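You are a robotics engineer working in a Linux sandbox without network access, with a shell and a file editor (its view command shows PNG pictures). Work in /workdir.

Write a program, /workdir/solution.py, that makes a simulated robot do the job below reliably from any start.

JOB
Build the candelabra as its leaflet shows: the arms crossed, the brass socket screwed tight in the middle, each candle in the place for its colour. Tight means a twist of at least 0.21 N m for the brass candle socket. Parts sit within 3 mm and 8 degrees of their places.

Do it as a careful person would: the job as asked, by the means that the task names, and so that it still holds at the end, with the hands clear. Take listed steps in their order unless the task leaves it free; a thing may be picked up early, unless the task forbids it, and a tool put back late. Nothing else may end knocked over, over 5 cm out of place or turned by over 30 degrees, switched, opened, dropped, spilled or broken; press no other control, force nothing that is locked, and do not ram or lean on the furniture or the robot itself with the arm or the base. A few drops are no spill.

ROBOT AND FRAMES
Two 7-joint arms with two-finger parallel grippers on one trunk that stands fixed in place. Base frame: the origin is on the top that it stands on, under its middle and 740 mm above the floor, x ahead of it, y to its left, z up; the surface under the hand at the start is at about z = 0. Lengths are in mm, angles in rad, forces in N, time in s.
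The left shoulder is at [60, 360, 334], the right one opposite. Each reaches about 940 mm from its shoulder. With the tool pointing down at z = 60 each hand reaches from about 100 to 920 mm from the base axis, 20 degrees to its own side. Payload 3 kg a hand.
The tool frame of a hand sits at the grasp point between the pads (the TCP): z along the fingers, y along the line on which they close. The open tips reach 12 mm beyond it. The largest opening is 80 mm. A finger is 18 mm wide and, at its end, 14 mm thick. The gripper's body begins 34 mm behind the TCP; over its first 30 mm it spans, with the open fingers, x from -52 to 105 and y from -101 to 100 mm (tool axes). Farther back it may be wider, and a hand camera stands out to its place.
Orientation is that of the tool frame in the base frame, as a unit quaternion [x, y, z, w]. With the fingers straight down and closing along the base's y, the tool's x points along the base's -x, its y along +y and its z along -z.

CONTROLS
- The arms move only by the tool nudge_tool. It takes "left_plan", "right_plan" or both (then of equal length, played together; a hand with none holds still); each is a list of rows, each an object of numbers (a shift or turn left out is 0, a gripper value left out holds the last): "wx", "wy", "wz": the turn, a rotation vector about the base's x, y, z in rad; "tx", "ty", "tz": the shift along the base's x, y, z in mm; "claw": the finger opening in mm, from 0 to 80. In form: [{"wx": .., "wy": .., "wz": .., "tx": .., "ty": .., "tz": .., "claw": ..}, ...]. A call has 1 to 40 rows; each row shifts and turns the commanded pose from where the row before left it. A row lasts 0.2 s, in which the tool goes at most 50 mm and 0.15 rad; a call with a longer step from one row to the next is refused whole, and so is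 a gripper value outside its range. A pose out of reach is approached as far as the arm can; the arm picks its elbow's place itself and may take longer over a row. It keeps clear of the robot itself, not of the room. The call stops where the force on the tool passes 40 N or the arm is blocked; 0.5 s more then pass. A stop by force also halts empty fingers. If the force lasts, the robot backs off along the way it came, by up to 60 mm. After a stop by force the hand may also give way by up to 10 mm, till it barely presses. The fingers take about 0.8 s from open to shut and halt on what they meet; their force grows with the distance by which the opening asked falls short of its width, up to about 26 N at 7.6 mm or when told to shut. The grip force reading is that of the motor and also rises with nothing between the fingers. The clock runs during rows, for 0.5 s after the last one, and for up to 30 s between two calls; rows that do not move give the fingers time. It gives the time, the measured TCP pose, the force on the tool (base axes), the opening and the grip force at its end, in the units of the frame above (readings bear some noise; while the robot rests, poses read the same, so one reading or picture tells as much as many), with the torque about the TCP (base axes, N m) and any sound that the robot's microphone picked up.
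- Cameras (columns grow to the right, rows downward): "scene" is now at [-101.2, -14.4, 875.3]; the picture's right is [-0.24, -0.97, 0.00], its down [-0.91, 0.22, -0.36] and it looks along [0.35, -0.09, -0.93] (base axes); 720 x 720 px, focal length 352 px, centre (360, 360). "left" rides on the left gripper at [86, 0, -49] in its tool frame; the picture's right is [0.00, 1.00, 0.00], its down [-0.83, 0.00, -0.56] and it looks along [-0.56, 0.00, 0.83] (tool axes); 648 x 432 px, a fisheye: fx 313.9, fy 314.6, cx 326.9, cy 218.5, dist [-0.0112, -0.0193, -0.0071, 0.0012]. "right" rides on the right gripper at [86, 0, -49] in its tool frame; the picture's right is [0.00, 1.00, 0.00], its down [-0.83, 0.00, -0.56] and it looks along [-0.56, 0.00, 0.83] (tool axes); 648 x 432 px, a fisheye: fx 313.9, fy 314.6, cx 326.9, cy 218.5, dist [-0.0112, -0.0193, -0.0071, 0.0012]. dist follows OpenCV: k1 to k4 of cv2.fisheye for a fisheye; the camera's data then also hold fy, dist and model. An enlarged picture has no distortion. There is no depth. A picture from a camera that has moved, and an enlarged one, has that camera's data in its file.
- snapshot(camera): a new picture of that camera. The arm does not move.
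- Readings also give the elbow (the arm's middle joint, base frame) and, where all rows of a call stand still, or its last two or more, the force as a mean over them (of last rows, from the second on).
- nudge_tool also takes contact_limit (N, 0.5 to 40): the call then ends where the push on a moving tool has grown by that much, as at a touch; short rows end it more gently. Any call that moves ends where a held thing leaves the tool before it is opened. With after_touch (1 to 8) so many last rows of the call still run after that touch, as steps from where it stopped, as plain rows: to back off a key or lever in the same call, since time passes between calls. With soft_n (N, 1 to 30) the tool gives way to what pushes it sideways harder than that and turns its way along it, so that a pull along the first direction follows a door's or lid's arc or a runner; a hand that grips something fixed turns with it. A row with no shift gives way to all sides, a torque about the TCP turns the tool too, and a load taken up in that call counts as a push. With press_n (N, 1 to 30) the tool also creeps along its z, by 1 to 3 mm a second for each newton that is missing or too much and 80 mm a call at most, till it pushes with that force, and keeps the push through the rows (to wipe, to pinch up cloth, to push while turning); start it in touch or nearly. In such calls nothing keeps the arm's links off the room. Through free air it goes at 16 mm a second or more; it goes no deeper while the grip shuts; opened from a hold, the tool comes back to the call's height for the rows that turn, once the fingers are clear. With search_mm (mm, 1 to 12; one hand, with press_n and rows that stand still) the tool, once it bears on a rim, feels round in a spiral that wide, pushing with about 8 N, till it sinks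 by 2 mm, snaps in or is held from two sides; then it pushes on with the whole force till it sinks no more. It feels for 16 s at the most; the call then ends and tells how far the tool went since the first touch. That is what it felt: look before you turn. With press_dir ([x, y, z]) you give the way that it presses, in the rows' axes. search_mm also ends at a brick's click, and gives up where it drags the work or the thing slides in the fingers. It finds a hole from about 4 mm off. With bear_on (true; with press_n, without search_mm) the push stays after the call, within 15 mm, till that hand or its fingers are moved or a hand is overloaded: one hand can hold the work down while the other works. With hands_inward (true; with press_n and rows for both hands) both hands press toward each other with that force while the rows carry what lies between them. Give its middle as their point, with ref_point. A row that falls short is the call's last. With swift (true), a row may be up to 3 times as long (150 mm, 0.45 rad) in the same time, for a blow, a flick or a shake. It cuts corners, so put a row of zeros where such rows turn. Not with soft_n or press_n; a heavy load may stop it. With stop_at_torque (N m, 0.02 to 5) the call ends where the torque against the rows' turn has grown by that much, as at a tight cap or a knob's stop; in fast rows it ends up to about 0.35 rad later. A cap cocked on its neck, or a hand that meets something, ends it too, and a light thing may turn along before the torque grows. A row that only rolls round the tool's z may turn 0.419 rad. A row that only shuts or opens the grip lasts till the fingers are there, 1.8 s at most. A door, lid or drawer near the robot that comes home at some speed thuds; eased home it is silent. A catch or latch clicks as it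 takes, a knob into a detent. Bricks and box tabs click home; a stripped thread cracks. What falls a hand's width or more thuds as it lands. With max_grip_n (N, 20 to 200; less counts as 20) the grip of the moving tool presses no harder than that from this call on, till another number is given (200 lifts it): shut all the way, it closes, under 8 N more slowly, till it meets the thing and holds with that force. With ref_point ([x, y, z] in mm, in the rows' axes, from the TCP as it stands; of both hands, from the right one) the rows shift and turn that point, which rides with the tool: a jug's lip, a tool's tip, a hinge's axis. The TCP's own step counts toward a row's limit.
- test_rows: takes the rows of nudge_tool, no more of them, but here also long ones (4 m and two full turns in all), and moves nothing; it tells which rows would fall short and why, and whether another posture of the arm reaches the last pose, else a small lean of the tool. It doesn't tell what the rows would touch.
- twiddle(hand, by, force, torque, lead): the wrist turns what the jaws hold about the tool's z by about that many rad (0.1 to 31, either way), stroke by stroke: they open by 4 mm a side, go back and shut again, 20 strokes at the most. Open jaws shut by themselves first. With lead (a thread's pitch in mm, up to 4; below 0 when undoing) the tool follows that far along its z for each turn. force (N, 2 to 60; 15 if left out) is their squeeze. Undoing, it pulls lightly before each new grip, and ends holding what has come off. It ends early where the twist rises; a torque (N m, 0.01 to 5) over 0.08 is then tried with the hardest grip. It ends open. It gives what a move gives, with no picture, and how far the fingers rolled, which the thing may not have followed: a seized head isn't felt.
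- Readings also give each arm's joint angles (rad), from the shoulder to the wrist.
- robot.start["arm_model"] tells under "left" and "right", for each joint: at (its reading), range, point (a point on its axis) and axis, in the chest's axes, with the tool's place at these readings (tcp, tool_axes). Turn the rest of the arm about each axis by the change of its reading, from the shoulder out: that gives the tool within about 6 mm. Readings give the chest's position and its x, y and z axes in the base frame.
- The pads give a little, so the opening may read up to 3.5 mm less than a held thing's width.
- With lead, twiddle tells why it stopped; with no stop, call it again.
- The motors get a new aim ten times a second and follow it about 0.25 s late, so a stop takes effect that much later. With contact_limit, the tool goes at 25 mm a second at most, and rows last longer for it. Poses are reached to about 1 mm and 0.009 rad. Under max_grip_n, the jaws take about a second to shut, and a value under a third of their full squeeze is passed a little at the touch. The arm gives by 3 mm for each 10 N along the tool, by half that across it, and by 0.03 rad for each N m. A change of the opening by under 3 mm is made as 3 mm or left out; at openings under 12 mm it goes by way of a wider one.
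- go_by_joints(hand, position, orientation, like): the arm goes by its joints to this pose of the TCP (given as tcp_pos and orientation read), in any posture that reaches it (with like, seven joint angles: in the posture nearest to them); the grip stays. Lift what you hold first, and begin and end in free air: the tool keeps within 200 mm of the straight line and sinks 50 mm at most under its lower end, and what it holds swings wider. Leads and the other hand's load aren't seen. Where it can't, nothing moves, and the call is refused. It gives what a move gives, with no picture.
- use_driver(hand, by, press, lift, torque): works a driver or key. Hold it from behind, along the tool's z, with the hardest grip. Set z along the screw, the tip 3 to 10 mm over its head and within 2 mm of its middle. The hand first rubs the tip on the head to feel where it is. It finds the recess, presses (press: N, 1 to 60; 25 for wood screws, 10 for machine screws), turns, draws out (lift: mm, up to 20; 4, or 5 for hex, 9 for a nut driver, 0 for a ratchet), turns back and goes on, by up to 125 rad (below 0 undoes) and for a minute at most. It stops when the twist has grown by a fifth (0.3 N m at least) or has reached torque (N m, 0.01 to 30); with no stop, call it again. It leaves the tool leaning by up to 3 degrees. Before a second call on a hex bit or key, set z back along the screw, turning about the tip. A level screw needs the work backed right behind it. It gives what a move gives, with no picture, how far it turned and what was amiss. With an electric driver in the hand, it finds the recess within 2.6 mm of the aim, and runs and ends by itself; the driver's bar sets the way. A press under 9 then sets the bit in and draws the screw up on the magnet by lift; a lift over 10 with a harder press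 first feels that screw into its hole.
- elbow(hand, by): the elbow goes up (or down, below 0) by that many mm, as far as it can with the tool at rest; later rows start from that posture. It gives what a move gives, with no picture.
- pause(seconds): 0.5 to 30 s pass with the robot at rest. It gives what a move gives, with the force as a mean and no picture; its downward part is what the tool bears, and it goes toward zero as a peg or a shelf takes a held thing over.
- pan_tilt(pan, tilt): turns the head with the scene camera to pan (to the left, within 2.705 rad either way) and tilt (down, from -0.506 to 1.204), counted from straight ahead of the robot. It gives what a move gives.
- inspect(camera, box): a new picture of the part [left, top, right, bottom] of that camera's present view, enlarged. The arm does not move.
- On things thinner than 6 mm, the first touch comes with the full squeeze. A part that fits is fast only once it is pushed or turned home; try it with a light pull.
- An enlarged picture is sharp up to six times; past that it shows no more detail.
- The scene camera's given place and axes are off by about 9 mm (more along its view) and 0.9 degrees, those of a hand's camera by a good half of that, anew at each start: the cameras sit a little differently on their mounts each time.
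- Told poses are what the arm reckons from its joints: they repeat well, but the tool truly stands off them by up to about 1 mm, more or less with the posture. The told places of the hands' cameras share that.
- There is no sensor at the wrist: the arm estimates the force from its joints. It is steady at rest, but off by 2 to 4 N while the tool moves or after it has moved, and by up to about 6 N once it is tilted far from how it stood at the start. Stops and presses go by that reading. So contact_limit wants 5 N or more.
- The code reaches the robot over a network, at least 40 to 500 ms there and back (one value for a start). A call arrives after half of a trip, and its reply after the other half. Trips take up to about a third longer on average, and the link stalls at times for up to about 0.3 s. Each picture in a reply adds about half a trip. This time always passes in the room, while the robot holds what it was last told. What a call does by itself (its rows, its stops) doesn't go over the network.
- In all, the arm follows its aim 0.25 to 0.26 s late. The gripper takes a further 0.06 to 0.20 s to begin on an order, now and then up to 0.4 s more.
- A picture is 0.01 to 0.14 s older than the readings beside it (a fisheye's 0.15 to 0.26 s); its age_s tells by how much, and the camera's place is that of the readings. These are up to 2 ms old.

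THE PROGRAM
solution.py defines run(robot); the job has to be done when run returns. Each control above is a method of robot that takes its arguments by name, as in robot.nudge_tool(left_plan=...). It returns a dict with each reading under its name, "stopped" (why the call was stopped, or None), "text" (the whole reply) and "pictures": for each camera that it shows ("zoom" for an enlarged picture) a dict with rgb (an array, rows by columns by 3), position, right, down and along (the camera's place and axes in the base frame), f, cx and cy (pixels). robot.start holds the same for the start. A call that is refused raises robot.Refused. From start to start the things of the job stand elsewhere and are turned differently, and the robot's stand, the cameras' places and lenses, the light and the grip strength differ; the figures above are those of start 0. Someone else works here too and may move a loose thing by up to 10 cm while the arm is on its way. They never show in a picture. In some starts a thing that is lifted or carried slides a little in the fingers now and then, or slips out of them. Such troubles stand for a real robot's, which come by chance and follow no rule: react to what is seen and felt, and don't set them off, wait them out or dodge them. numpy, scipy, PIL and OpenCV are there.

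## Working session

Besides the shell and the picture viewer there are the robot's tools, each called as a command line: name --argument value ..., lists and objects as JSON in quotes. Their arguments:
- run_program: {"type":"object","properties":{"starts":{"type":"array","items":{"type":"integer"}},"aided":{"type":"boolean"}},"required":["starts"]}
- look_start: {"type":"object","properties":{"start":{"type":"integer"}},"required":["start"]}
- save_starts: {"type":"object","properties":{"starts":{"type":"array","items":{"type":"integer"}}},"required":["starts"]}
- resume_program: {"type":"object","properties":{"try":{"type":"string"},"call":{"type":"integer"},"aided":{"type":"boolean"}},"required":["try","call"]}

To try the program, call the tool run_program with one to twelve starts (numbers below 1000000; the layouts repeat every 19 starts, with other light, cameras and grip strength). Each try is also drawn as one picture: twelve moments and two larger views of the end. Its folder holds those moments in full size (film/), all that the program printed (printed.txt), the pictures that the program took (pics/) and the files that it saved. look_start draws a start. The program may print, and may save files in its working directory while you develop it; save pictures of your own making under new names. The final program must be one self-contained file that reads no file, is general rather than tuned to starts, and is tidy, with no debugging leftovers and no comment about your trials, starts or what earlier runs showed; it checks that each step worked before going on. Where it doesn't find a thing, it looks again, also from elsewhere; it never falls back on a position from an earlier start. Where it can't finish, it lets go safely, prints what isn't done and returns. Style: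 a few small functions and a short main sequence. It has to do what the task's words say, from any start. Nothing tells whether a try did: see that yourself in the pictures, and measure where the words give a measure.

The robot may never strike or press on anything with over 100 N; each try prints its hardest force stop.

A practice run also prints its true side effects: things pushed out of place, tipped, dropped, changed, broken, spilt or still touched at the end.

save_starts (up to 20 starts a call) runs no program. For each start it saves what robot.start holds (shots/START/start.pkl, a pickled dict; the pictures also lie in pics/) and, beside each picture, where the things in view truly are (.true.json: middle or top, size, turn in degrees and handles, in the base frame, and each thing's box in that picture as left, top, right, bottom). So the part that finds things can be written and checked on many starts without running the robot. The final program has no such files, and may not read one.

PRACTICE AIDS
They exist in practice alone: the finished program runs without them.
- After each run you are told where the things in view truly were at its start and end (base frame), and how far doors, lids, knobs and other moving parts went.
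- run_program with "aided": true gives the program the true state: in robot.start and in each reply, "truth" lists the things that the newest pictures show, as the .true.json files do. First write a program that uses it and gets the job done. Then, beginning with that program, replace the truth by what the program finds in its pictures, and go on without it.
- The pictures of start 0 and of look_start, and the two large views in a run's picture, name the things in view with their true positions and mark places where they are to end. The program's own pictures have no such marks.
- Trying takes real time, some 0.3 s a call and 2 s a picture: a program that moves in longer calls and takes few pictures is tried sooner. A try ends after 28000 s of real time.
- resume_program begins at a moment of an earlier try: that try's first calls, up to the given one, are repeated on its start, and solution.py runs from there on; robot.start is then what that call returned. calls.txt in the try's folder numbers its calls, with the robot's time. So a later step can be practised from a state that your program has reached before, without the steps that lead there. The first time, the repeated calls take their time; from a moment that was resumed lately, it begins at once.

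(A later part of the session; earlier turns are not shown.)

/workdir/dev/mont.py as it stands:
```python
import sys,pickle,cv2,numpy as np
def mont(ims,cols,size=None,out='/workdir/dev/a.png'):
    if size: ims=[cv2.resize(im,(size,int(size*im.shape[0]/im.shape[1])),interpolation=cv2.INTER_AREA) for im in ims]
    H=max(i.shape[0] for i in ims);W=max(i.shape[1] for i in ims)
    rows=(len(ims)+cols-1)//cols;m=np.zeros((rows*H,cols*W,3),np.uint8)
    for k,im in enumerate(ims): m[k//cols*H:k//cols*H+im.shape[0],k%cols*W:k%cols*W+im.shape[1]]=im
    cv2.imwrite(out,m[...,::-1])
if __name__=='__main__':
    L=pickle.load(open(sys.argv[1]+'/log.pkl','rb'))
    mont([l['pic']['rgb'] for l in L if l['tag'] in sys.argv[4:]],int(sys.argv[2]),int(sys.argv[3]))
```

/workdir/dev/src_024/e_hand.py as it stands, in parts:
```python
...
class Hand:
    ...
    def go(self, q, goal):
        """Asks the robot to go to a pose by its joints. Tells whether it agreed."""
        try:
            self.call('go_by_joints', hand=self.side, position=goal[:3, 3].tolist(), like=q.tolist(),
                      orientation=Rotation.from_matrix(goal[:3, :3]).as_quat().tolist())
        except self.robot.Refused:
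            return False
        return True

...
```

```bash
cd /workdir/dev; grep blob ../runs/024_start124/log.txt | awk '$1>370 && $1<485' | cut -c1-150; cat ovm.py; cat load.py; cat t20.py t37.py
```

```text
 384  472.5|    blob [ 377.65 -118.13] 0.0 None
 393  482.9|    blob [ 4.58 24.91] 0.0 None
 400  494.5|    blob [  65.28 -443.03] 0.0 None
 401  494.5|    blob [373.23 -91.6 ] 0.0 None
 406  499.4|    blob [ 492.88 -790.65] 0.0 None
 411  504.2|    blob [ 357.94 -165.77] 0.0 None
 412  504.2|    blob [381.73 -97.99] 0.0 None
 422  520.4|    blob [ 62.01 445.02] 0.7 None
 426  525.0|    blob [ 55.18 273.8 ] 0.7 None
 427  525.0|    blob [32.7  30.77] 0.7 None
 434  535.4|    blob [ -5.88 -33.26] 0.7 None
 435  535.4|    blob [ 350.28 -161.72] 0.7 None
 436  535.4|    blob [377.66 -96.39] 0.7 None
 443  550.9|    blob [  53.71 -275.87] 0.7 None
 444  550.9|    blob [ 36.23 -31.03] 0.7 None
 445  550.9|    blob [ 394.17 -124.79] 0.7 None
 451  560.0|    blob [ 61.33 444.36] 0.7 None
 452  560.0|    blob [ 67.23 276.87] 0.7 None
 457  563.6|    blob [ 57.23 450.14] 0.7 None
 462  568.4|    blob [ 61.11 271.96] 0.7 None
 470  578.2|    blob [  60.69 -268.91] 0.7 None
 471  578.2|    blob [ 375.   -104.51] 0.7 None
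 472  578.2|    blob [ 346.87 -183.96] 0.7 None
import sys,glob,cv2
from mont import mont
run,a,b=sys.argv[1],int(sys.argv[2]),int(sys.argv[3]);fs=[f for f in sorted(glob.glob('/workdir/runs/%s/ov/*.jpg'%run)) if a<=int(f.split('/')[-1][:4])<=b][:12]
mont([cv2.imread(f)[...,::-1] for f in fs],4 if len(fs)>6 else 3,480 if len(fs)>6 else 600)
import glob,sys,pickle,numpy as np,cv2,types
sys.path.insert(0,'/workdir/dev')
from mont import mont
np.set_printoptions(suppress=True,precision=2,linewidth=170)
for f in sorted(glob.glob('/workdir/src/*.py')): exec(compile(open(f).read(),f,'exec'),globals())
def overlay(view,items,size=None,crop=None):
    im=view.rgb.copy()
    for (shape,frame),col in zip(items,[(0,255,0),(255,0,255),(255,255,0),(0,255,255)]*9):
        for u in model_edges(shape,frame,view)[2]: cv2.circle(im,(int(u[0]*16),int(u[1]*16)),24,col,-1,cv2.LINE_AA,4)
    return im
def mountof(m): return pose(m[:3],turn(m[3:]))
def log(run):
    L=[];f=open('/workdir/runs/%s/log.pkl'%run,'rb')
    while f.peek(1): L.append(pickle.load(f))
    if isinstance(L[0],list): L=L[0]
    for l in L:
        l['pic']['rgb']=cv2.imdecode(l['pic']['jpg'],1);v=View(l['pic'],np.eye(4));l['mount']=inv(v.told)@l['frame'];l['view']=View(l['pic'],l['mount'])
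    return L
from load import *
import json
def pic(run,name):
    p=json.load(open('/workdir/runs/%s/pics/%s.json'%(run,name)));p['rgb']=cv2.imread('/workdir/runs/%s/pics/%s.png'%(run,name))[...,::-1].copy();return p
if __name__=='__main__':
  print(open('/workdir/runs/017_start12/pics/013_zoom.json').read()[:600])
class H:
    def __init__(s,z): s.z=z
    def look(s,*a): return s.z
def pairs(run):
    names=sorted(os.path.basename(f)[:-4] for f in glob.glob('/workdir/runs/%s/pics/*.png'%run))
    ov=None
    for n in names[3:]:
        if n.endswith('zoom'): yield ov,n
        else: ov=n
import os
from mock import *
import mock
def cell_at(run,n):
    k=int(run.split('start')[1]);paths=sorted(glob.glob('/workdir/runs/%s/ck/*.pkl'%run),key=lambda p:int(p.split('/')[-1][:-4]))
    p=next(p for p in paths if int(p.split('/')[-1][:-4])>=n);st=pickle.load(open(p,'rb'));r=Fake(k);c=Cell(r);r.cell=c;c.room=st['room']
    c.parts=[Part(getattr(mock,n),f,None if s is None else STEPS[s]) for n,f,s in st['parts']]
    for h in c.hands:
        r.q[h.side]=PARKED;r.tool[h.side]=forward(h.side,PARKED)[0];h.read(r.reply());h.aim=h.tool
    return c
def ht(T): return np.array([np.arctan2(T[0,1]*-1,T[1,1]),np.arcsin(np.clip(T[2,0],-1,1))*-1])
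if __name__=='__main__':
  for run,n,at in(('022_start51',802,(457,-24)),('022_start52',131,(37,143)),('022_start56',445,(387,-59)),('022_start56',209,(161,-380)),('022_start56',306,(287,-83)),('022_start57',792,(616,-153)),('022_start59',1312,(367,-104)),('022_start67',100,(92,-465)),('022_start53',1122,(138,320))):
    c=cell_at(run,n);p=min(c.parts,key=lambda p:norm(p.middle()[:2]-at));t=time.time()
    print(run,p.kind.name,p.middle().round(),'lean %.2f'%lean_of(p.frame),'pick %.1f'%pick_cost(c,p,TILTS,c.hands),'handholds',[len(picks(c,h,p,handholds(p))) for h in c.hands],end=' ')
    m=plan_towing(c,p);print(m and (m.hand.side,round(float(m.cost),1),ht(p.frame@m.grasp),(m.goal-p.frame)[:2,3]),'%.0f s'%(time.time()-t))
```

```bash
cd /workdir/dev; ls ../runs/024_start124/pics | sed -n '1,400p' | tr '\n' ' ' | cut -c1-1500; echo; ./w 024_start124 368 373 250; ls ../runs/024_start124/ov | awk -F_ '$1>360 && $1<500'; cat mont.py
```

```text
000_left.json 000_left.png 000_right.json 000_right.png 000_scene.json 000_scene.png 010_right.json 010_right.png 013_right.json 013_right.png 014_zoom.json 014_zoom.png 015_zoom.json 015_zoom.png 016_zoom.json 016_zoom.png 017_zoom.json 017_zoom.png 018_zoom.json 018_zoom.png 019_zoom.json 019_zoom.png 020_zoom.json 020_zoom.png 022_zoom.json 022_zoom.png 023_zoom.json 023_zoom.png 024_zoom.json 024_zoom.png 025_zoom.json 025_zoom.png 026_zoom.json 026_zoom.png 027_zoom.json 027_zoom.png 035_zoom.json 035_zoom.png 040_zoom.json 040_zoom.png 045_zoom.json 045_zoom.png 050_zoom.json 050_zoom.png 054_zoom.json 054_zoom.png 060_zoom.json 060_zoom.png 065_zoom.json 065_zoom.png 070_zoom.json 070_zoom.png 074_zoom.json 074_zoom.png 079_zoom.json 079_zoom.png 088_zoom.json 088_zoom.png 092_zoom.json 092_zoom.png 097_zoom.json 097_zoom.png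 1005_left.json 1005_left.png 1006_zoom.json 1006_zoom.png 1007_zoom.json 1007_zoom.png 1010_left.json 1010_left.png 1011_zoom.json 1011_zoom.png 1014_left.json 1014_left.png 1015_zoom.json 1015_zoom.png 101_zoom.json 101_zoom.png 1021_right.json 1021_right.png 1022_zoom.json 1022_zoom.png 1023_zoom.json 1023_zoom.png 1024_zoom.json 1024_zoom.png 1027_right.json 1027_right.png 1028_zoom.json 1028_zoom.png 1029_zoom.json 1029_zoom.png 1032_right.json 1032_right.png 1033_zoom.json 1033_zoom.png 1034_zoom.json 1034_zoom.png 1040_left.json 1040_left.png 1041_zoom.json 1041_zoom.png 1042_zoom.json 1042_zoom.png 1045_left.json 1045_left.png 1046_zoom.jso

368 l by=[0. 0. 45.] -> [282.4 76.1 58.9] F [1.8 0.8 -0.9] gap 26.8 32.3 
369 go_by l [322.39 76.61 88.76] -> [322.2 75.9 89.2] F [0.1 1.0 0.2] gap 26.8 31.4 q [0.83 0.09 -0. 2.76 -0.01 0.29 -0.73] 
370 go_by l [270.67 -139.39 223.0] -> [272.1 -138.0 221.3] F [0.0 0.5 1.1] gap 0.0 24.7 q [1.2 0.13 -0.04 2.22 -0. 0.8 -1.21] STOPPED stopped: the held thing left the tool; the commanded pose is now the measured one 
371 l claw=40.0 -> [272.2 -137.9 221.2] F [0.2 0.8 1.2] gap 40.0 0.1 
371 PRINT Setback: the short arm slipped out of the fingers
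371 RECOVER 
371 CHECKPOINT 371 recover
373 go_by l [221.62 -135.29 369.88] -> [221.8 -135.6 369.9] F [-0.2 -1.0 1.3] gap 40.0 0.1 q [1.33 -0.01 -0.18 1.97 0.31 1.36 0.99] 
0364_84.jpg
0375_85.jpg
0379_86.jpg
0478_87.jpg
0482_88.jpg
0486_89.jpg
0490_90.jpg
import sys,pickle,cv2,numpy as np
def mont(ims,cols,size=None,out='/workdir/dev/a.png'):
    if size: ims=[cv2.resize(im,(size,int(size*im.shape[0]/im.shape[1])),interpolation=cv2.INTER_AREA) for im in ims]
    H=max(i.shape[0] for i in ims);W=max(i.shape[1] for i in ims)
    rows=(len(ims)+cols-1)//cols;m=np.zeros((rows*H,cols*W,3),np.uint8)
    for k,im in enumerate(ims): m[k//cols*H:k//cols*H+im.shape[0],k%cols*W:k%cols*W+im.shape[1]]=im
    cv2.imwrite(out,m[...,::-1])
if __name__=='__main__':
    L=pickle.load(open(sys.argv[1]+'/log.pkl','rb'))
    mont([l['pic']['rgb'] for l in L if l['tag'] in sys.argv[4:]],int(sys.argv[2]),int(sys.argv[3]))
```

```bash
cd /workdir/dev; python ovm.py 024_start124 375 490
```

```text
(no output)
```

View /workdir/dev/a.png

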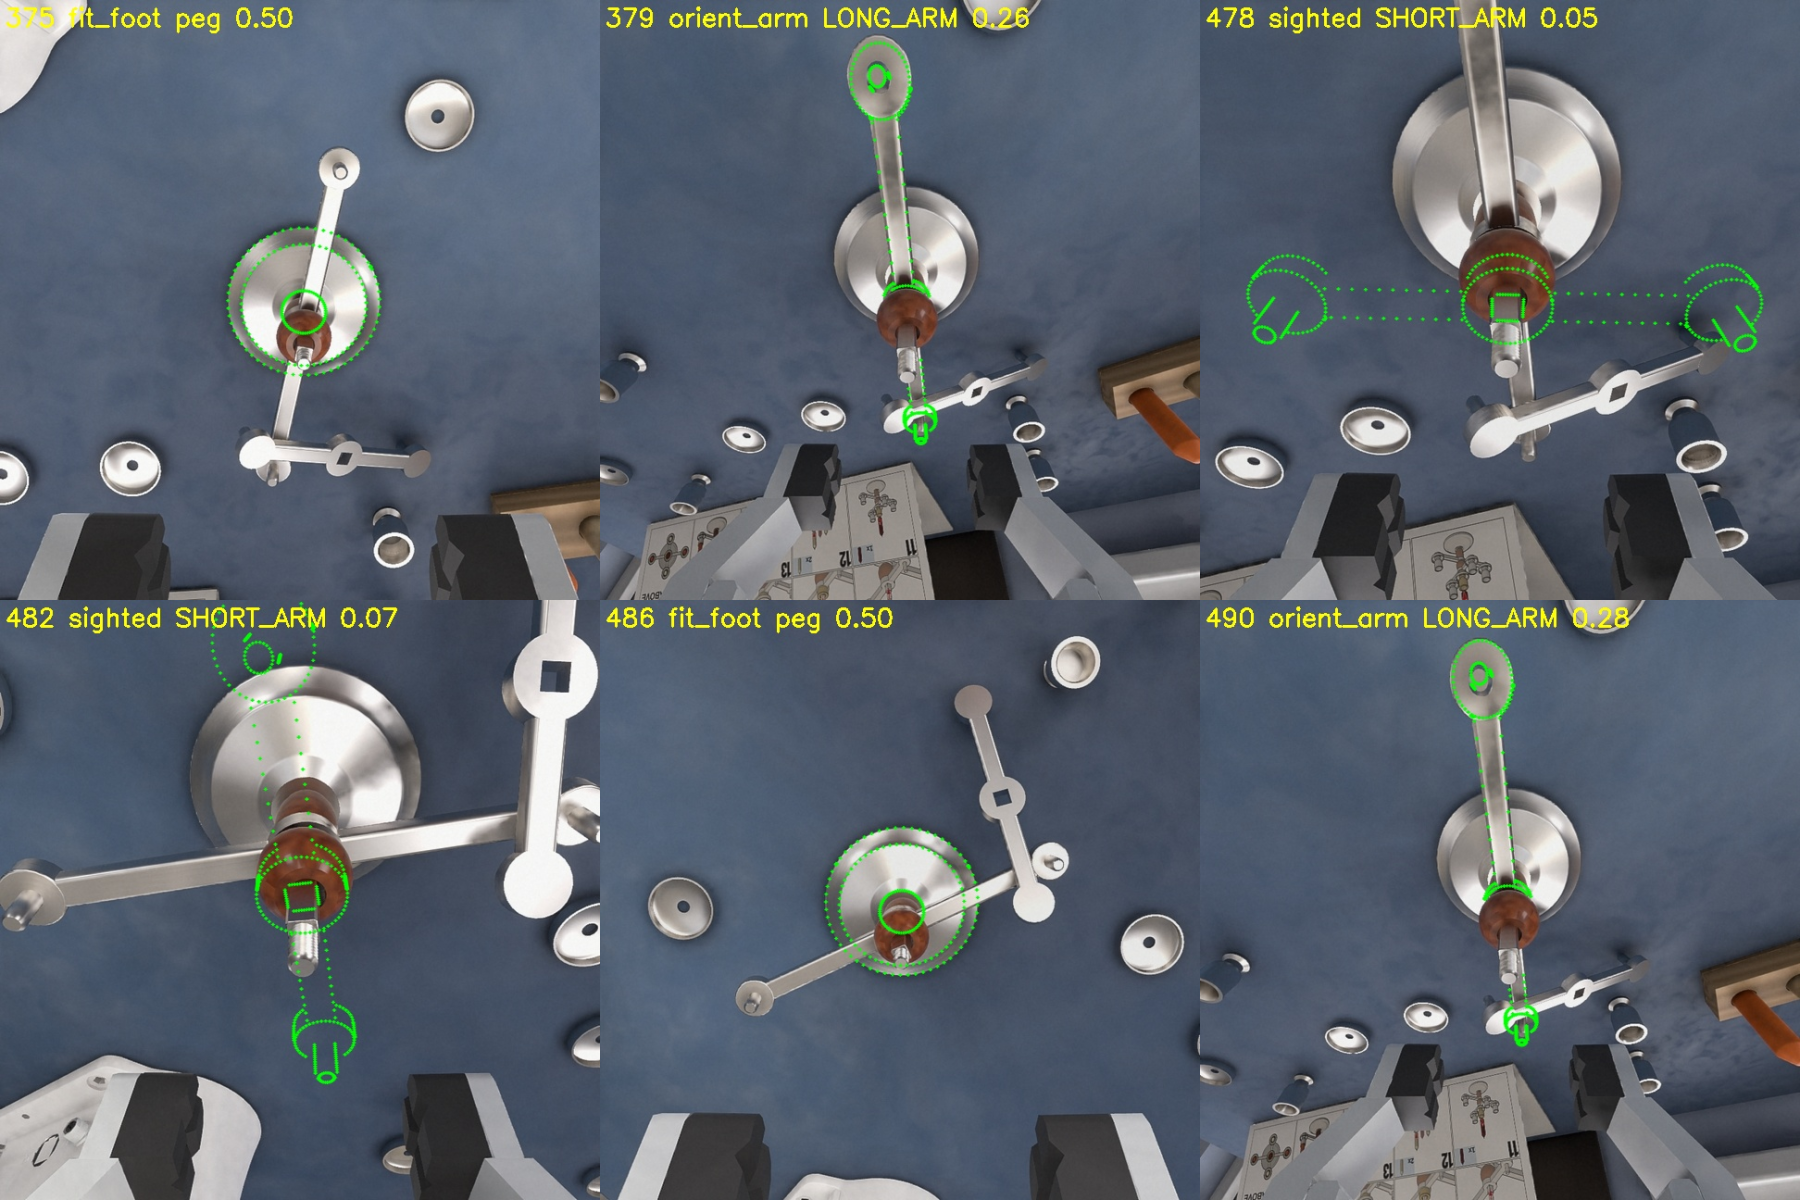

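```bash
cd /workdir/dev; ./w 024_start120 345 412 190 | grep -v go_by; grep blob ../runs/024_start120/log.txt | awk '$1>355 && $1<412' | cut -c1-150;  ./w 024_start120 640 736 190 | grep -v go_by; grep blob ../runs/024_start120/log.txt | awk '$1>650 && $1<736' | cut -c1-150
```

```text
345 TAKE left drip pan cost 0.5 at [470. -80.] -> [269.25 -84.72 119.9]
346 l claw=62.0 -> [269.3 -84.9 178.8] F [1.1 0.0 -0.6] gap 62.0 0.1 
349 fit locate PAN [470.5 -79.49 0.04] yaw -0.262 moved [0.5 0.51 0.04] seen 0.74
350 l by=[0.5 0.51 -27.96] -> [470.6 -79.8 36.5] F [1.1 -0.6 0.0] gap 62.0 0.2 
351 l cl=10 by=[0. 0. -22.] -> [470.6 -79.8 13.8] F [1.0 -0.1 -0.6] gap 62.0 0.1 
352 l claw=0.0 -> [470.6 -79.7 13.9] F [1.2 0.2 -0.6] gap 44.2 45.0 
353 l by=[0. 0. 45.] -> [470.8 -79.1 59.0] F [3.2 0.2 -2.4] gap 44.2 44.9 
355 l claw=58.0 -> [336.8 -97.4 182.5] F [1.4 -0.6 -0.2] gap 57.8 0.0 
355 PRINT Setback: the drip pan slipped out of the fingers
355 RECOVER 
355 CHECKPOINT 355 recover
359 fit fit_foot peg [268.1 -85.31 -0.34] yaw 1.213 lean 0.003 moved [-1.16 -0.59 -0.34] seen 0.40
363 fit orient_arm LONG_ARM [268.61 -84.64 63.68] yaw 1.188 moved [0.52 0.67 -0.22] seen 0.55
364 fit orient_arm SHORT_ARM [268.8 -84.58 98.59] yaw 2.807 moved [0.7 0.73 -0.31] seen 0.47
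364 FILL 5 drip pan
377 fit fit_foot peg [-13.55 -20.82 2.07] lean 0.005 moved [-20.14 -27.19 2.07] seen 0.12
385 SET_ASIDE drip pan [397.82 -88.3 9.] lean 3.142
385 PRINT Setback: no way to move the drip pan
385 RECOVER 
385 CHECKPOINT 385 recover
389 fit fit_foot peg [269.35 -85.47 -1.17] yaw 1.216 lean 0.006 moved [1.25 -0.15 -1.17] seen 0.41
393 fit orient_arm LONG_ARM [269.75 -85.39 63.99] yaw 1.189 moved [0.4 0.08 0.09] seen 0.59
394 fit orient_arm SHORT_ARM [269.76 -85.22 98.95] yaw 2.805 moved [0.41 0.25 0.05] seen 0.55
394 FILL 5 drip pan
404 TAKE left drip pan cost 1.1 at [410. -260.] -> [269.35 -85.47 119.9]
405 l claw=62.0 -> [371.3 794.7 584.6] F [1.9 -1.5 -0.8] gap 61.7 0.1 
410 fit locate PAN [403. -250.9 -0.] yaw 0.785 moved [-7. 9.1 -0.] seen 0.00
410 PRINT Setback: the drip pan is not where it was
410 RECOVER 
410 CHECKPOINT 410 recover
 368  539.4|    blob [390.72 -88.55] 0.0 None
 377  550.8|    blob [1.15 7.81] 0.0 None
 378  550.8|    blob [-15.76  -7.7 ] 0.0 None
 385  565.2|    blob [393.54 -95.81] 0.0 ('drip pan', '[397.82 -88.3    9.  ] yaw -0.000 lean 3.142', '0.61')
 399  584.9|    blob [397.02 -97.35] 0.0 ('drip pan', '[396.11 -91.77   0.  ] yaw 0.000 lean 0.000', '0.63')
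640 l by=[-0.18 0.28 -21.08] -> [228.5 -175.6 109.4] F [1.4 0.0 -1.0] gap 43.6 44.9 
641 l cl=9 by=[0. 0. -22.5] -> [228.2 -175.6 88.1] F [2.4 -0.3 -1.7] gap 43.6 45.2 
642 l claw=58.0 -> [228.2 -175.6 88.2] F [2.3 -0.3 -1.4] gap 57.8 0.1 
643 l by=[0. 0. 46.] -> [228.1 -175.3 134.2] F [2.6 -0.2 -1.5] gap 57.8 0.2 
644 fit sighted PAN [228.27 -175.23 72.82] yaw 1.145 lean 0.002 moved [-0.11 0.19 -0.08] seen 0.74
644 FILL 9 drip pan
648 TAKE left drip pan cost 3.7 at [396.11 -91.77] -> [207.18 -57.65 107.9]
649 l claw=62.0 -> [228.1 -175.3 134.1] F [2.6 -0.1 -1.6] gap 61.7 0.2 
653 fit locate PAN [396.38 -89.25 -0.11] moved [0.27 2.52 -0.11] seen 0.30
653 PRINT Setback: the drip pan is not where it was
653 RECOVER 
653 CHECKPOINT 653 recover
658 fit fit_foot peg [268.82 -84.72 -0.67] yaw 1.175 lean 0.007 moved [-0.9 -0.36 -0.67] seen 0.38
662 fit orient_arm LONG_ARM [269.49 -84.45 63.45] yaw 1.145 moved [0.68 0.27 -0.45] seen 0.49
663 fit orient_arm SHORT_ARM [269.64 -84.42 98.79] yaw 2.736 moved [0.82 0.29 -0.11] seen 0.43
663 FILL 9 drip pan
674 fit fit_foot peg [-14.39 -21.57 -1.12] lean 0.010 moved [-20.13 -28.59 -1.12] seen 0.12
682 SET_ASIDE drip pan [397.72 -88.33 9.] lean 3.142
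682 PRINT Setback: no way to move the drip pan
682 RECOVER 
682 CHECKPOINT 682 recover
686 fit fit_foot peg [270.06 -84.86 -0.68] yaw 1.176 lean 0.007 moved [1.24 -0.14 -0.68] seen 0.35
690 fit orient_arm LONG_ARM [270.89 -84.16 63.4] yaw 1.147 moved [0.83 0.7 -0.5] seen 0.38
691 fit orient_arm SHORT_ARM [270.45 -84.94 99.28] yaw 2.737 moved [0.38 -0.09 0.38] seen 0.57
691 FILL 9 drip pan
700 TAKE left drip pan cost 5.1 at [396.03 -91.73] -> [207.54 -58.11 107.9]
705 fit locate PAN [396. -90.1 -0.47] moved [-0.03 1.63 -0.47] seen 0.23
705 PRINT Setback: the drip pan is not where it was
705 RECOVER 
705 CHECKPOINT 705 recover
710 fit fit_foot peg [269.57 -84.3 -1.02] yaw 1.177 lean 0.001 moved [-0.5 0.56 -1.02] seen 0.38
714 fit orient_arm LONG_ARM [269.74 -84.3 63.28] yaw 1.143 moved [0.17 -0.01 -0.62] seen 0.46
715 fit orient_arm SHORT_ARM [269.39 -84.83 98.87] yaw 2.727 moved [-0.18 -0.53 -0.03] seen 0.44
715 FILL 9 drip pan
726 fit fit_foot peg [4.31 8.26 -15.68] lean 0.015 moved [-19.58 -27.85 -15.68] seen 0.07
734 SET_ASIDE drip pan [397.94 -90.4 9.] lean 3.142
734 PRINT Setback: no way to move the drip pan
734 RECOVER 
734 CHECKPOINT 734 recover
 667 1058.7|    blob [389.69 -88.28] 0.0 None
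 674 1069.5|    blob [0.29 8.42] 0.0 None
 675 1069.5|    blob [-14.99  -6.15] 0.0 None
 682 1084.6|    blob [393.01 -96.  ] 0.0 ('drip pan', '[397.72 -88.33   9.  ] yaw 0.000 lean 3.142', '0.64')
 695 1104.4|    blob [397.44 -97.68] 0.0 ('drip pan', '[396.03 -91.73   0.  ] yaw 0.000 lean 0.000', '0.61')
 725 1152.8|    blob [389.97 -87.8 ] 0.0 None
 726 1152.8|    blob [13.85 21.41] 0.0 None
 727 1152.8|    blob [-24.9   -0.33] 0.0 None
 734 1169.3|    blob [393.23 -91.62] 0.0 ('drip pan', '[397.94 -90.4    9.  ] yaw 0.000 lean 3.142', '0.78')
```

```bash
cd /workdir/dev; ./w 024_start126 130 165 190 | grep -v go_by; grep blob ../runs/024_start126/log.txt | awk '$1>147 && $1<245' | cut -c1-150; python ovm.py 024_start120 400 710
```

```text
131 fit fit_foot peg [-12.07 -21.06 0.78] lean 0.005 moved [-21.11 -31.83 0.78] seen 0.12
141 CHECKPOINT 141 surveyed
141 rehearse [230.29 -42.81 0.] yaw -0.573 2.05
141 rehearse [230.29 -42.81 0.] yaw 0.998 1.50
141 SET_ASIDE long arm [330.08 222.8 0.] yaw 1.621
147 SLIDE left long arm cost 3.4 at [330.08 222.8] -> [330.08 362.8 0.]
148 l claw=44.0 -> [370.1 794.7 584.6] F [0.1 -0.4 0.7] gap 44.1 0.1 
151 fit locate LONG_ARM [329.57 221.79 0.23] yaw 1.622 moved [-0.51 -1.01 0.23] seen 0.68
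152 l by=[-0.59 -1.02 -27.77] -> [325.1 323.6 38.3] F [-4.8 0.5 0.3] gap 44.1 0.0 
153 l cl=10 by=[0. 0. -22.] -> [325.3 323.9 17.0] F [-3.7 -1.4 0.8] gap 44.1 0.1 
154 l claw=0.0 -> [325.4 324.0 17.0] F [-3.6 -1.1 0.9] gap 22.8 29.7 
155 l cl=15 by=[0.59 141.02 0.77] -> [325.0 465.4 16.9] F [-0.5 1.5 0.6] gap 22.8 30.1 
156 l claw=44.0 -> [325.0 465.4 16.8] F [-0.4 1.5 0.4] gap 43.7 0.0 
157 l by=[0. 0. 49.] -> [325.6 465.7 66.1] F [-3.0 -1.9 0.4] gap 43.7 0.1 
 167  204.9|    blob [1.37 9.59] 0.0 None
 168  204.9|    blob [-16.05  -6.62] 0.0 None
 181  225.2|    blob [  9.58 -10.65] 0.0 None
 182  225.2|    blob [-6.13  6.46] 0.0 None
 189  236.2|    blob [ 57.02 446.61] 0.7 None
 190  236.2|    blob [ 66.83 278.19] 0.7 None
 195  240.2|    blob [ 56.45 450.54] 0.7 None
 200  245.1|    blob [ 59.82 272.2 ] 0.7 None
 207  255.1|    blob [ 634.24 -175.19] 0.7 None
 212  259.0|    blob [  63.12 -442.13] 0.7 None
 217  264.0|    blob [-13.34 -38.3 ] 0.7 None
 225  274.4|    blob [ 61.99 268.04] 0.7 None
 230  278.3|    blob [ 61.95 274.22] 0.7 None
 231  278.3|    blob [ 65.28 443.67] 0.7 None
 236  283.3|    blob [ 51.19 269.83] 0.7 None
 243  292.3|    blob [  67.15 -443.65] 0.7 None
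```

```bash
cd /workdir/dev; python - <<'E'
import glob,cv2
from mont import mont
r='../runs/024_start126/pics/'
fs=sorted([f for f in glob.glob(r+'*.png') if 'zoom' not in f and 157<int(f.split('/')[-1].split('_')[0])<243],key=lambda f:int(f.split('/')[-1].split('_')[0]))
print([f.split('/')[-1] for f in fs])
mont([cv2.imread(f)[...,::-1] for f in fs[:9]],3)
E
```

```text
['162_right.png', '186_left.png', '189_left.png', '193_left.png', '202_right.png', '205_right.png', '208_right.png', '217_left.png', '223_left.png', '229_left.png', '236_right.png', '242_right.png']
```

View /workdir/dev/a.png

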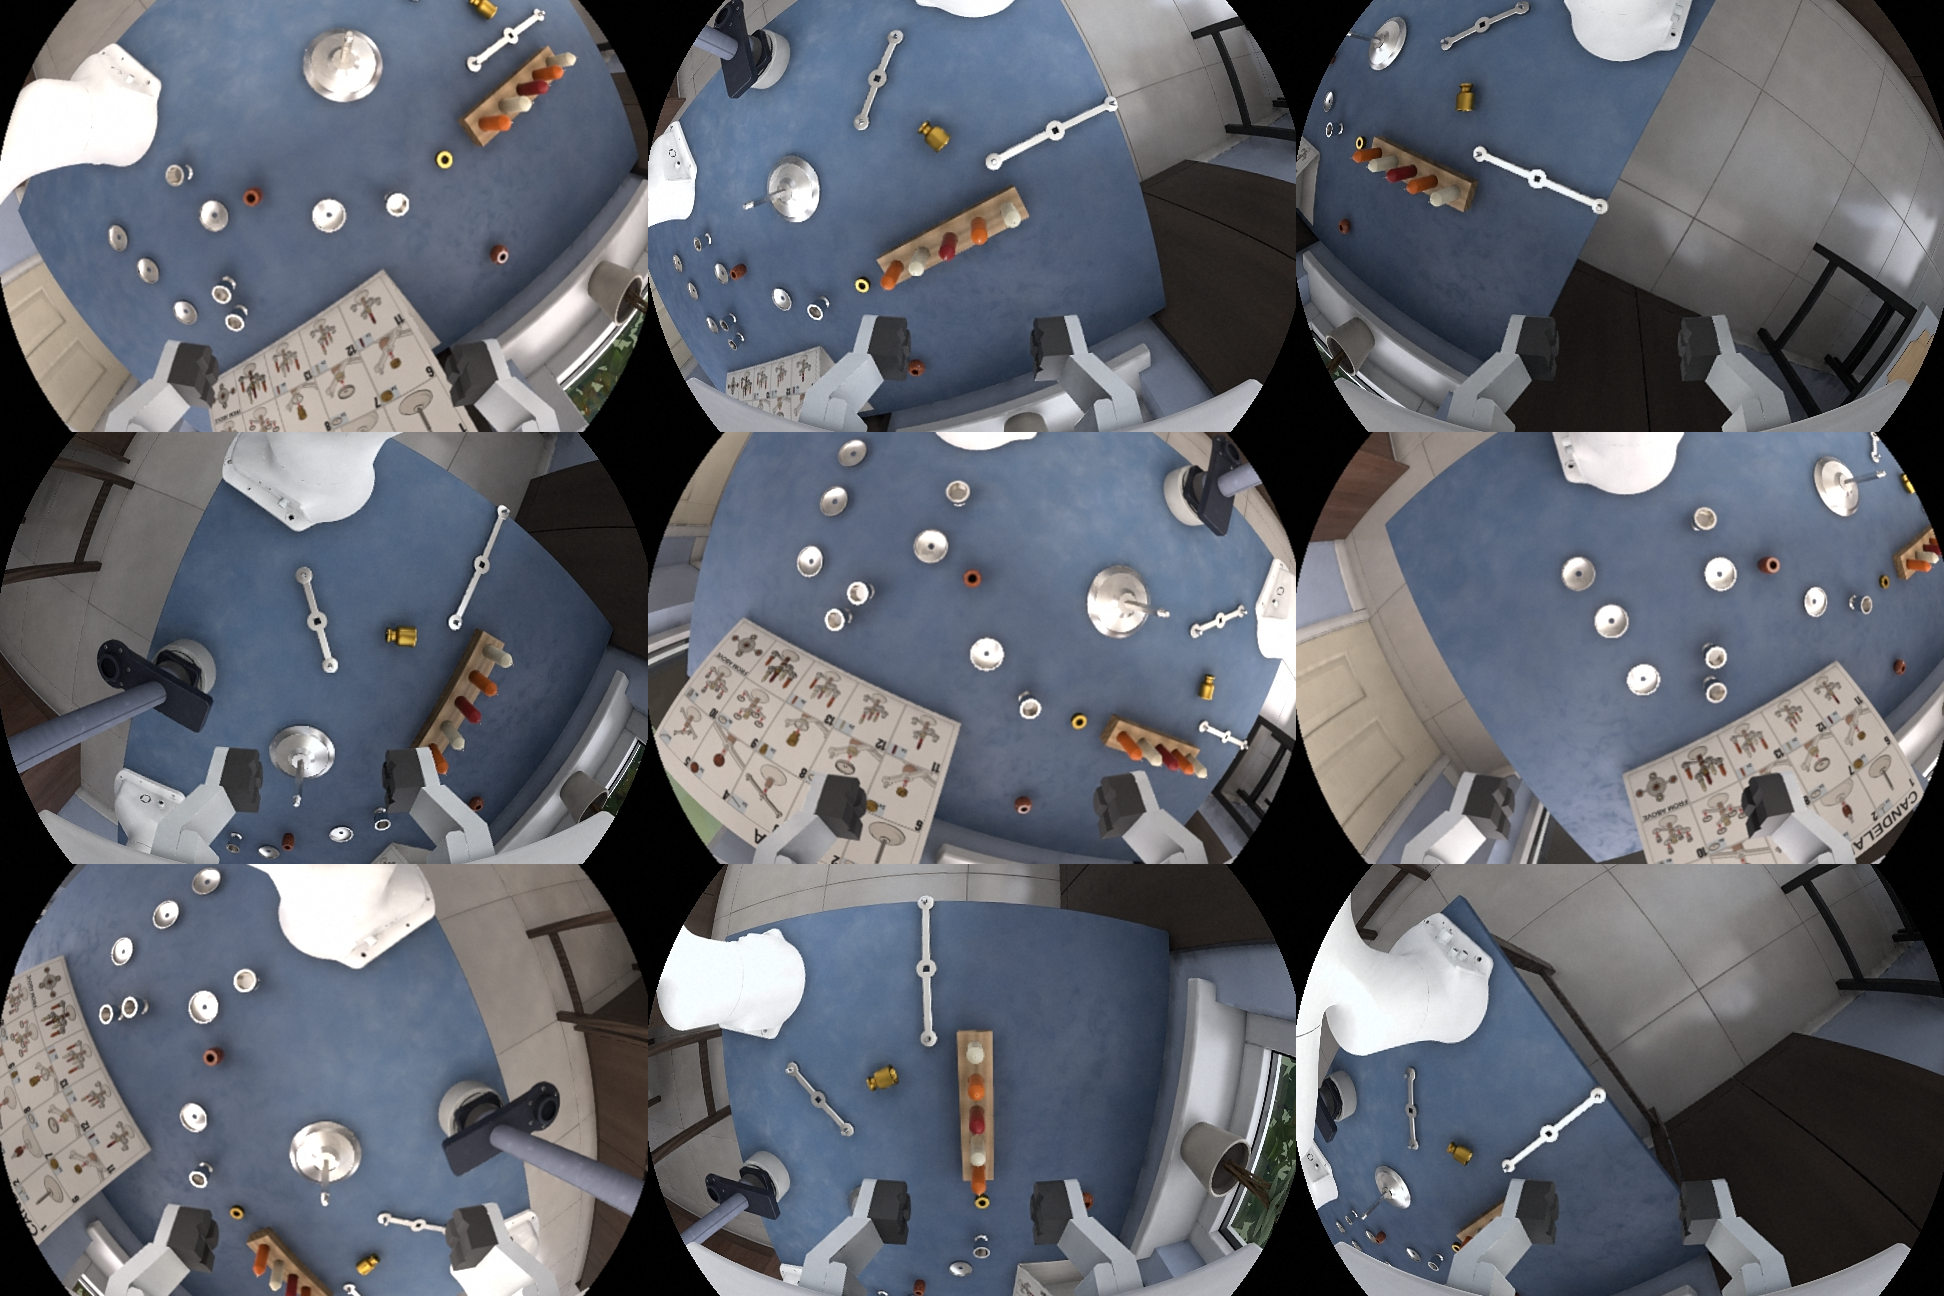

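```bash
cd /workdir/runs; for d in 02[1-4]_*; do grep -B2 "slipped out" $d/log.txt | grep -v "claw=\|^--" | awk -v d=$d '/PRINT/{print d, $NF==""?"":$5" "$6, prev; next}{prev=$0}' | sed 's/  */ /g; s/F \[.*//; s/position=//;s/rows=[0-9]*//' | cut -c1-150; done; cat ../dev/inject.py
```

```text
021_start40 the long 310 505.2| nudge r  by=[ 0. 0. 45. 0. 0. 0.] -> [219.1, 165.3, 59.0] 
021_start40 the red 1001 1674.8| nudge l  by=[ 0. 0. 45. 0. 0. 0.] -> [441.3, 251.5, 118.6] 
021_start40 the red 1184 1973.4| nudge l  by=[ 0. 0. 45. 0. 0. 0.] -> [569.7, 257.5, 114.5] 
021_start41 the brass 368 602.3| go_by l [612.26, 360.0, 357.48] -> [609.8, 376.1, 339.9] 
021_start41 the silver 686 1200.2| nudge r  by=[ 0. 0. 45. 0. 0. 0.] -> [460.2, -251.6, 74.0] 
021_start42 the brass 306 424.9| nudge l  by=[ 0. 0. 45. 0. 0. 0.] -> [392.9, 303.3, 57.9] 
021_start43 the drip 610 1025.1| go_by l [319.57, 0.65, 125.04] -> [306.4, -1.3, 114.6] 
021_start43 the silver 767 1258.8| go_by l [338.54, 21.23, 140.04] -> [339.4, 21.0, 141.1] 
021_start43 the silver 816 1338.8| nudge r  by=[ 0. 0. 45. 0. 0. 0.] -> [328.4, 25.0, 61.8] 
021_start44 the brass 371 520.5| go_by l [552.59, 333.96, 125.45] -> [464.3, 333.4, 59.1] 
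021_start44 the drip 627 938.3| go_by r [409.77, -206.04, 127.88] -> [395.5, -278.2, 94.6] 
021_start45 the short 154 218.1| nudge r  by=[ 0. 0. 45. 0. 0. 0.] -> [242.0, 330.5, 61.6] 
021_start47 the brass 356 444.4| nudge l  by=[ 0. 0. 45. 0. 0. 0.] -> [509.6, 240.8, 73.2] 
022_start51 the drip 439 595.2| nudge r  by=[ 0. 0. 45. 0. 0. 0.] -> [210.3, 0.4, 59.2] 
022_start60 the brass 458 580.5| nudge r  by=[ 0. 0. 45. 0. 0. 0.] -> [409.6, -139.1, 73.7] 
023_start103 the long 367 586.5| go_by l [238.76, -10.81, 223.0] -> [487.0, 60.5, 58.6] 
023_start103 the silver 895 1459.0| nudge l  by=[ 0. 0. 45. 0. 0. 0.] -> [335.1, -233.6, 73.3] 
023_start103 the silver 946 1540.1| go_by l [329.94, -52.52, 192.9] -> [343.0, -156.1, 170.9] 
023_start103 the silver 1083 1740.3| go_by r [210.49, -72.66, 227.9] -> [421.5, -351.5, 116.6] 
023_start103 the orange 1297 2067.6| nudge r  by=[ 0. 0. 45. 0. 0. 0.] -> [355.3, 248.8, 120.1] 
023_start109 the long 306 444.7| nudge r  by=[ 0. 0. 45. 0. 0. 0.] -> [292.0, 181.4, 57.8] 
023_start109 the long 350 513.8| nudge r  by=[ 0. 0. 45. 0. 0. 0.] -> [290.5, 183.2, 59.6] 
024_start120 the drip 354 523.0| go_by l [269.25, -84.72, 223.0] -> [335.9, -98.2, 183.5] 
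024_start124 the short 370 459.4| go_by l [270.67, -139.39, 223.0] -> [272.1, -138.0, 221.3] 
"""practice only: lets parts fall on purpose to exercise the recovery"""
import numpy as np,wrap
from wrap import say,G
def install(K,p=.25,first=0,tries=6):
    rng=np.random.default_rng(K);take0=G['take'];state=dict(step=0,n=0)
    fill0=G['fill']
    def fill(cell,seat): state['step']=G['STEPS'].index(seat);return fill0(cell,seat)
    G['fill']=fill
    def take(cell,move):
        hand=move.hand;part=move.part
        if hand.part or cell.setbacks or part.kind is G['FOOT'] or state['step']<first or rng.random()>p: return take0(cell,move)
        span=None
        if rng.random()<.4:
            G['seize'](cell,move);hand.glide(G['raised'](hand.aim,33),12);how='lift'
            if part.kind not in G['CANDLES']: hand.glide(hand.aim@G['pose'](axes=G['about'](1,rng.uniform(-.45,.45))))
            hand.part=None;hand.jaws(hand.span+12)
        else:
            take0(cell,move);way=G['find_way'](cell,hand,move.put)
            u=rng.uniform(.15,.95)*(len(way)-1);n=int(u);q=way[n]+(u-n)*(way[n+1]-way[n]);hand.hover=0
            for i in range(n): hand.swing(way[i],way[i+1])
            hand.swing(way[n],q);a=G['forward'](hand.side,q)[0];b=G['forward'](hand.side,way[n+1])[0]
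            d=G['difference'](a,G['forward'](hand.side,q+.05*(way[n+1]-q))[0])*20
            d*=min(1,50/max(np.linalg.norm(d[:3]),1),.3/max(np.linalg.norm(d[3:]),.01))/3
            hand.part=None;rows=[G['row'](d) for _ in range(3)];rows[0]['claw']=float(hand.span+12);hand.nudge(rows);hand.aim=hand.tool;how='way'
        say('INJECT',how,part.kind.name,hand.tool[:3,3]);raise G['Setback']('injected')
    G['take']=take
    def persist(cell,step,*arguments):
        cell.setbacks,cell.failed,cell.tried=0,[],[]
        for attempt in range(tries):
            try:
                if attempt: G['recover'](cell)
                return step(cell,*arguments)
            except cell.troubles as s: G['print']('Setback:',s)
        raise G['Setback']('gave up')
    G['persist']=persist
```

```bash
cd /workdir/dev; python ovm.py 024_start120 385 735
```

```text
(no output)
```

```bash
cd /workdir/dev; python - <<'E'
import glob,cv2
from mont import mont
r='../runs/024_start120/pics/'
def f(n): 
    g=glob.glob(r+'%03d_*.png'%n);return g[0] if g else None
ns=[n for n in list(range(365,370))+list(range(383,387))+list(range(397,401))+[653,654,705,706] if f(n)]
print(ns)
mont([cv2.resize(cv2.imread(f(n))[...,::-1],(480,480 if 'zoom' in f(n) else 320)) for n in ns[:12]],4)
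E
```

```text
[369, 386]
```

View /workdir/dev/a.png

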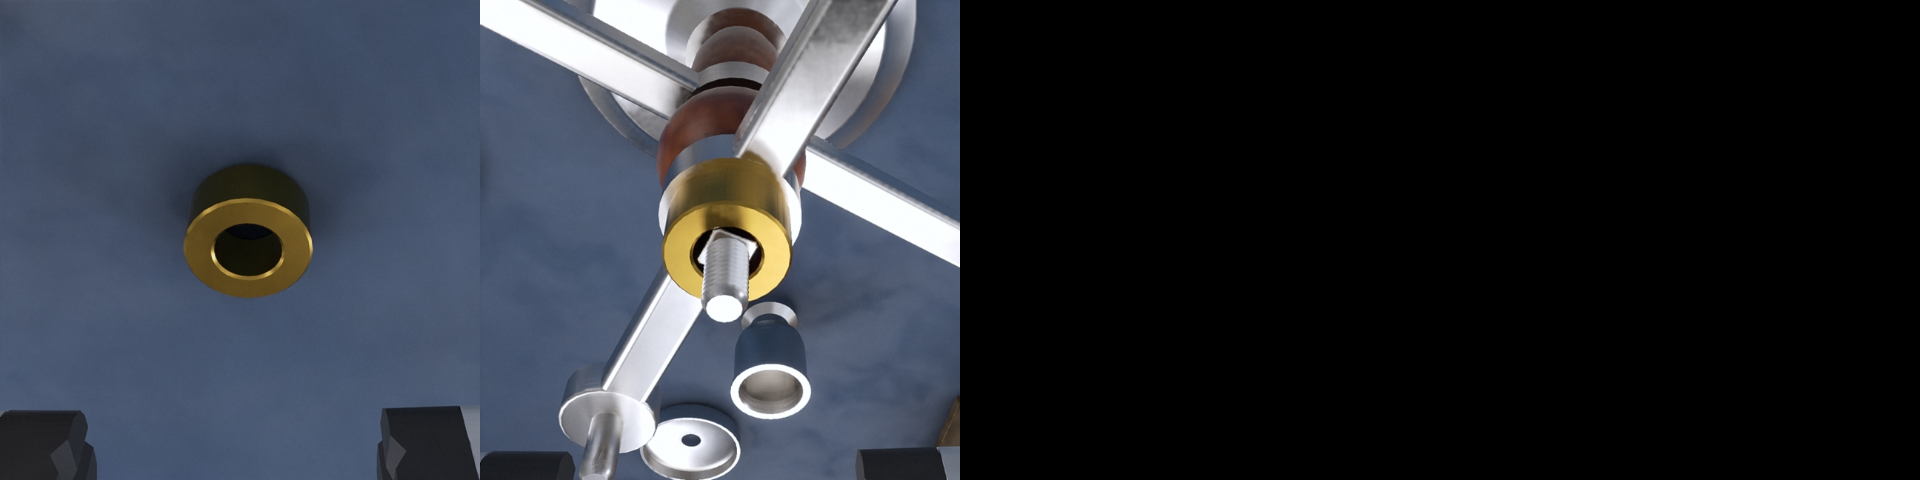

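```bash
cd /workdir/dev; ls ../runs/024_start120/ov | awk -F_ '$1>384 && $1<740' | tr '\n' ' '; python - <<'E'
import glob,cv2
from mont import mont
r='../runs/024_start120/ov/'
fs=[glob.glob(r+'%04d_*'%n)[0] for n in (389,410,653,658,705,710)]
mont([cv2.imread(f)[...,::-1] for f in fs],3,600)
E
```

```text
0389_124.jpg 0393_125.jpg 0394_126.jpg 0410_127.jpg 0414_128.jpg 0418_129.jpg 0419_130.jpg 0452_131.jpg 0459_132.jpg 0461_133.jpg 0462_134.jpg 0467_135.jpg 0480_136.jpg 0487_137.jpg 0489_138.jpg 0490_139.jpg 0495_140.jpg 0503_141.jpg 0588_142.jpg 0592_143.jpg 0593_144.jpg 0605_145.jpg 0612_146.jpg 0614_147.jpg 0615_148.jpg 0620_149.jpg 0629_150.jpg 0636_151.jpg 0638_152.jpg 0639_153.jpg 0644_154.jpg 0653_155.jpg 0658_156.jpg 0662_157.jpg 0663_158.jpg 0674_159.jpg 0686_160.jpg 0690_161.jpg 0691_162.jpg 0705_163.jpg 0710_164.jpg 0714_165.jpg 0715_166.jpg 0726_167.jpg 0738_168.jpg 
```

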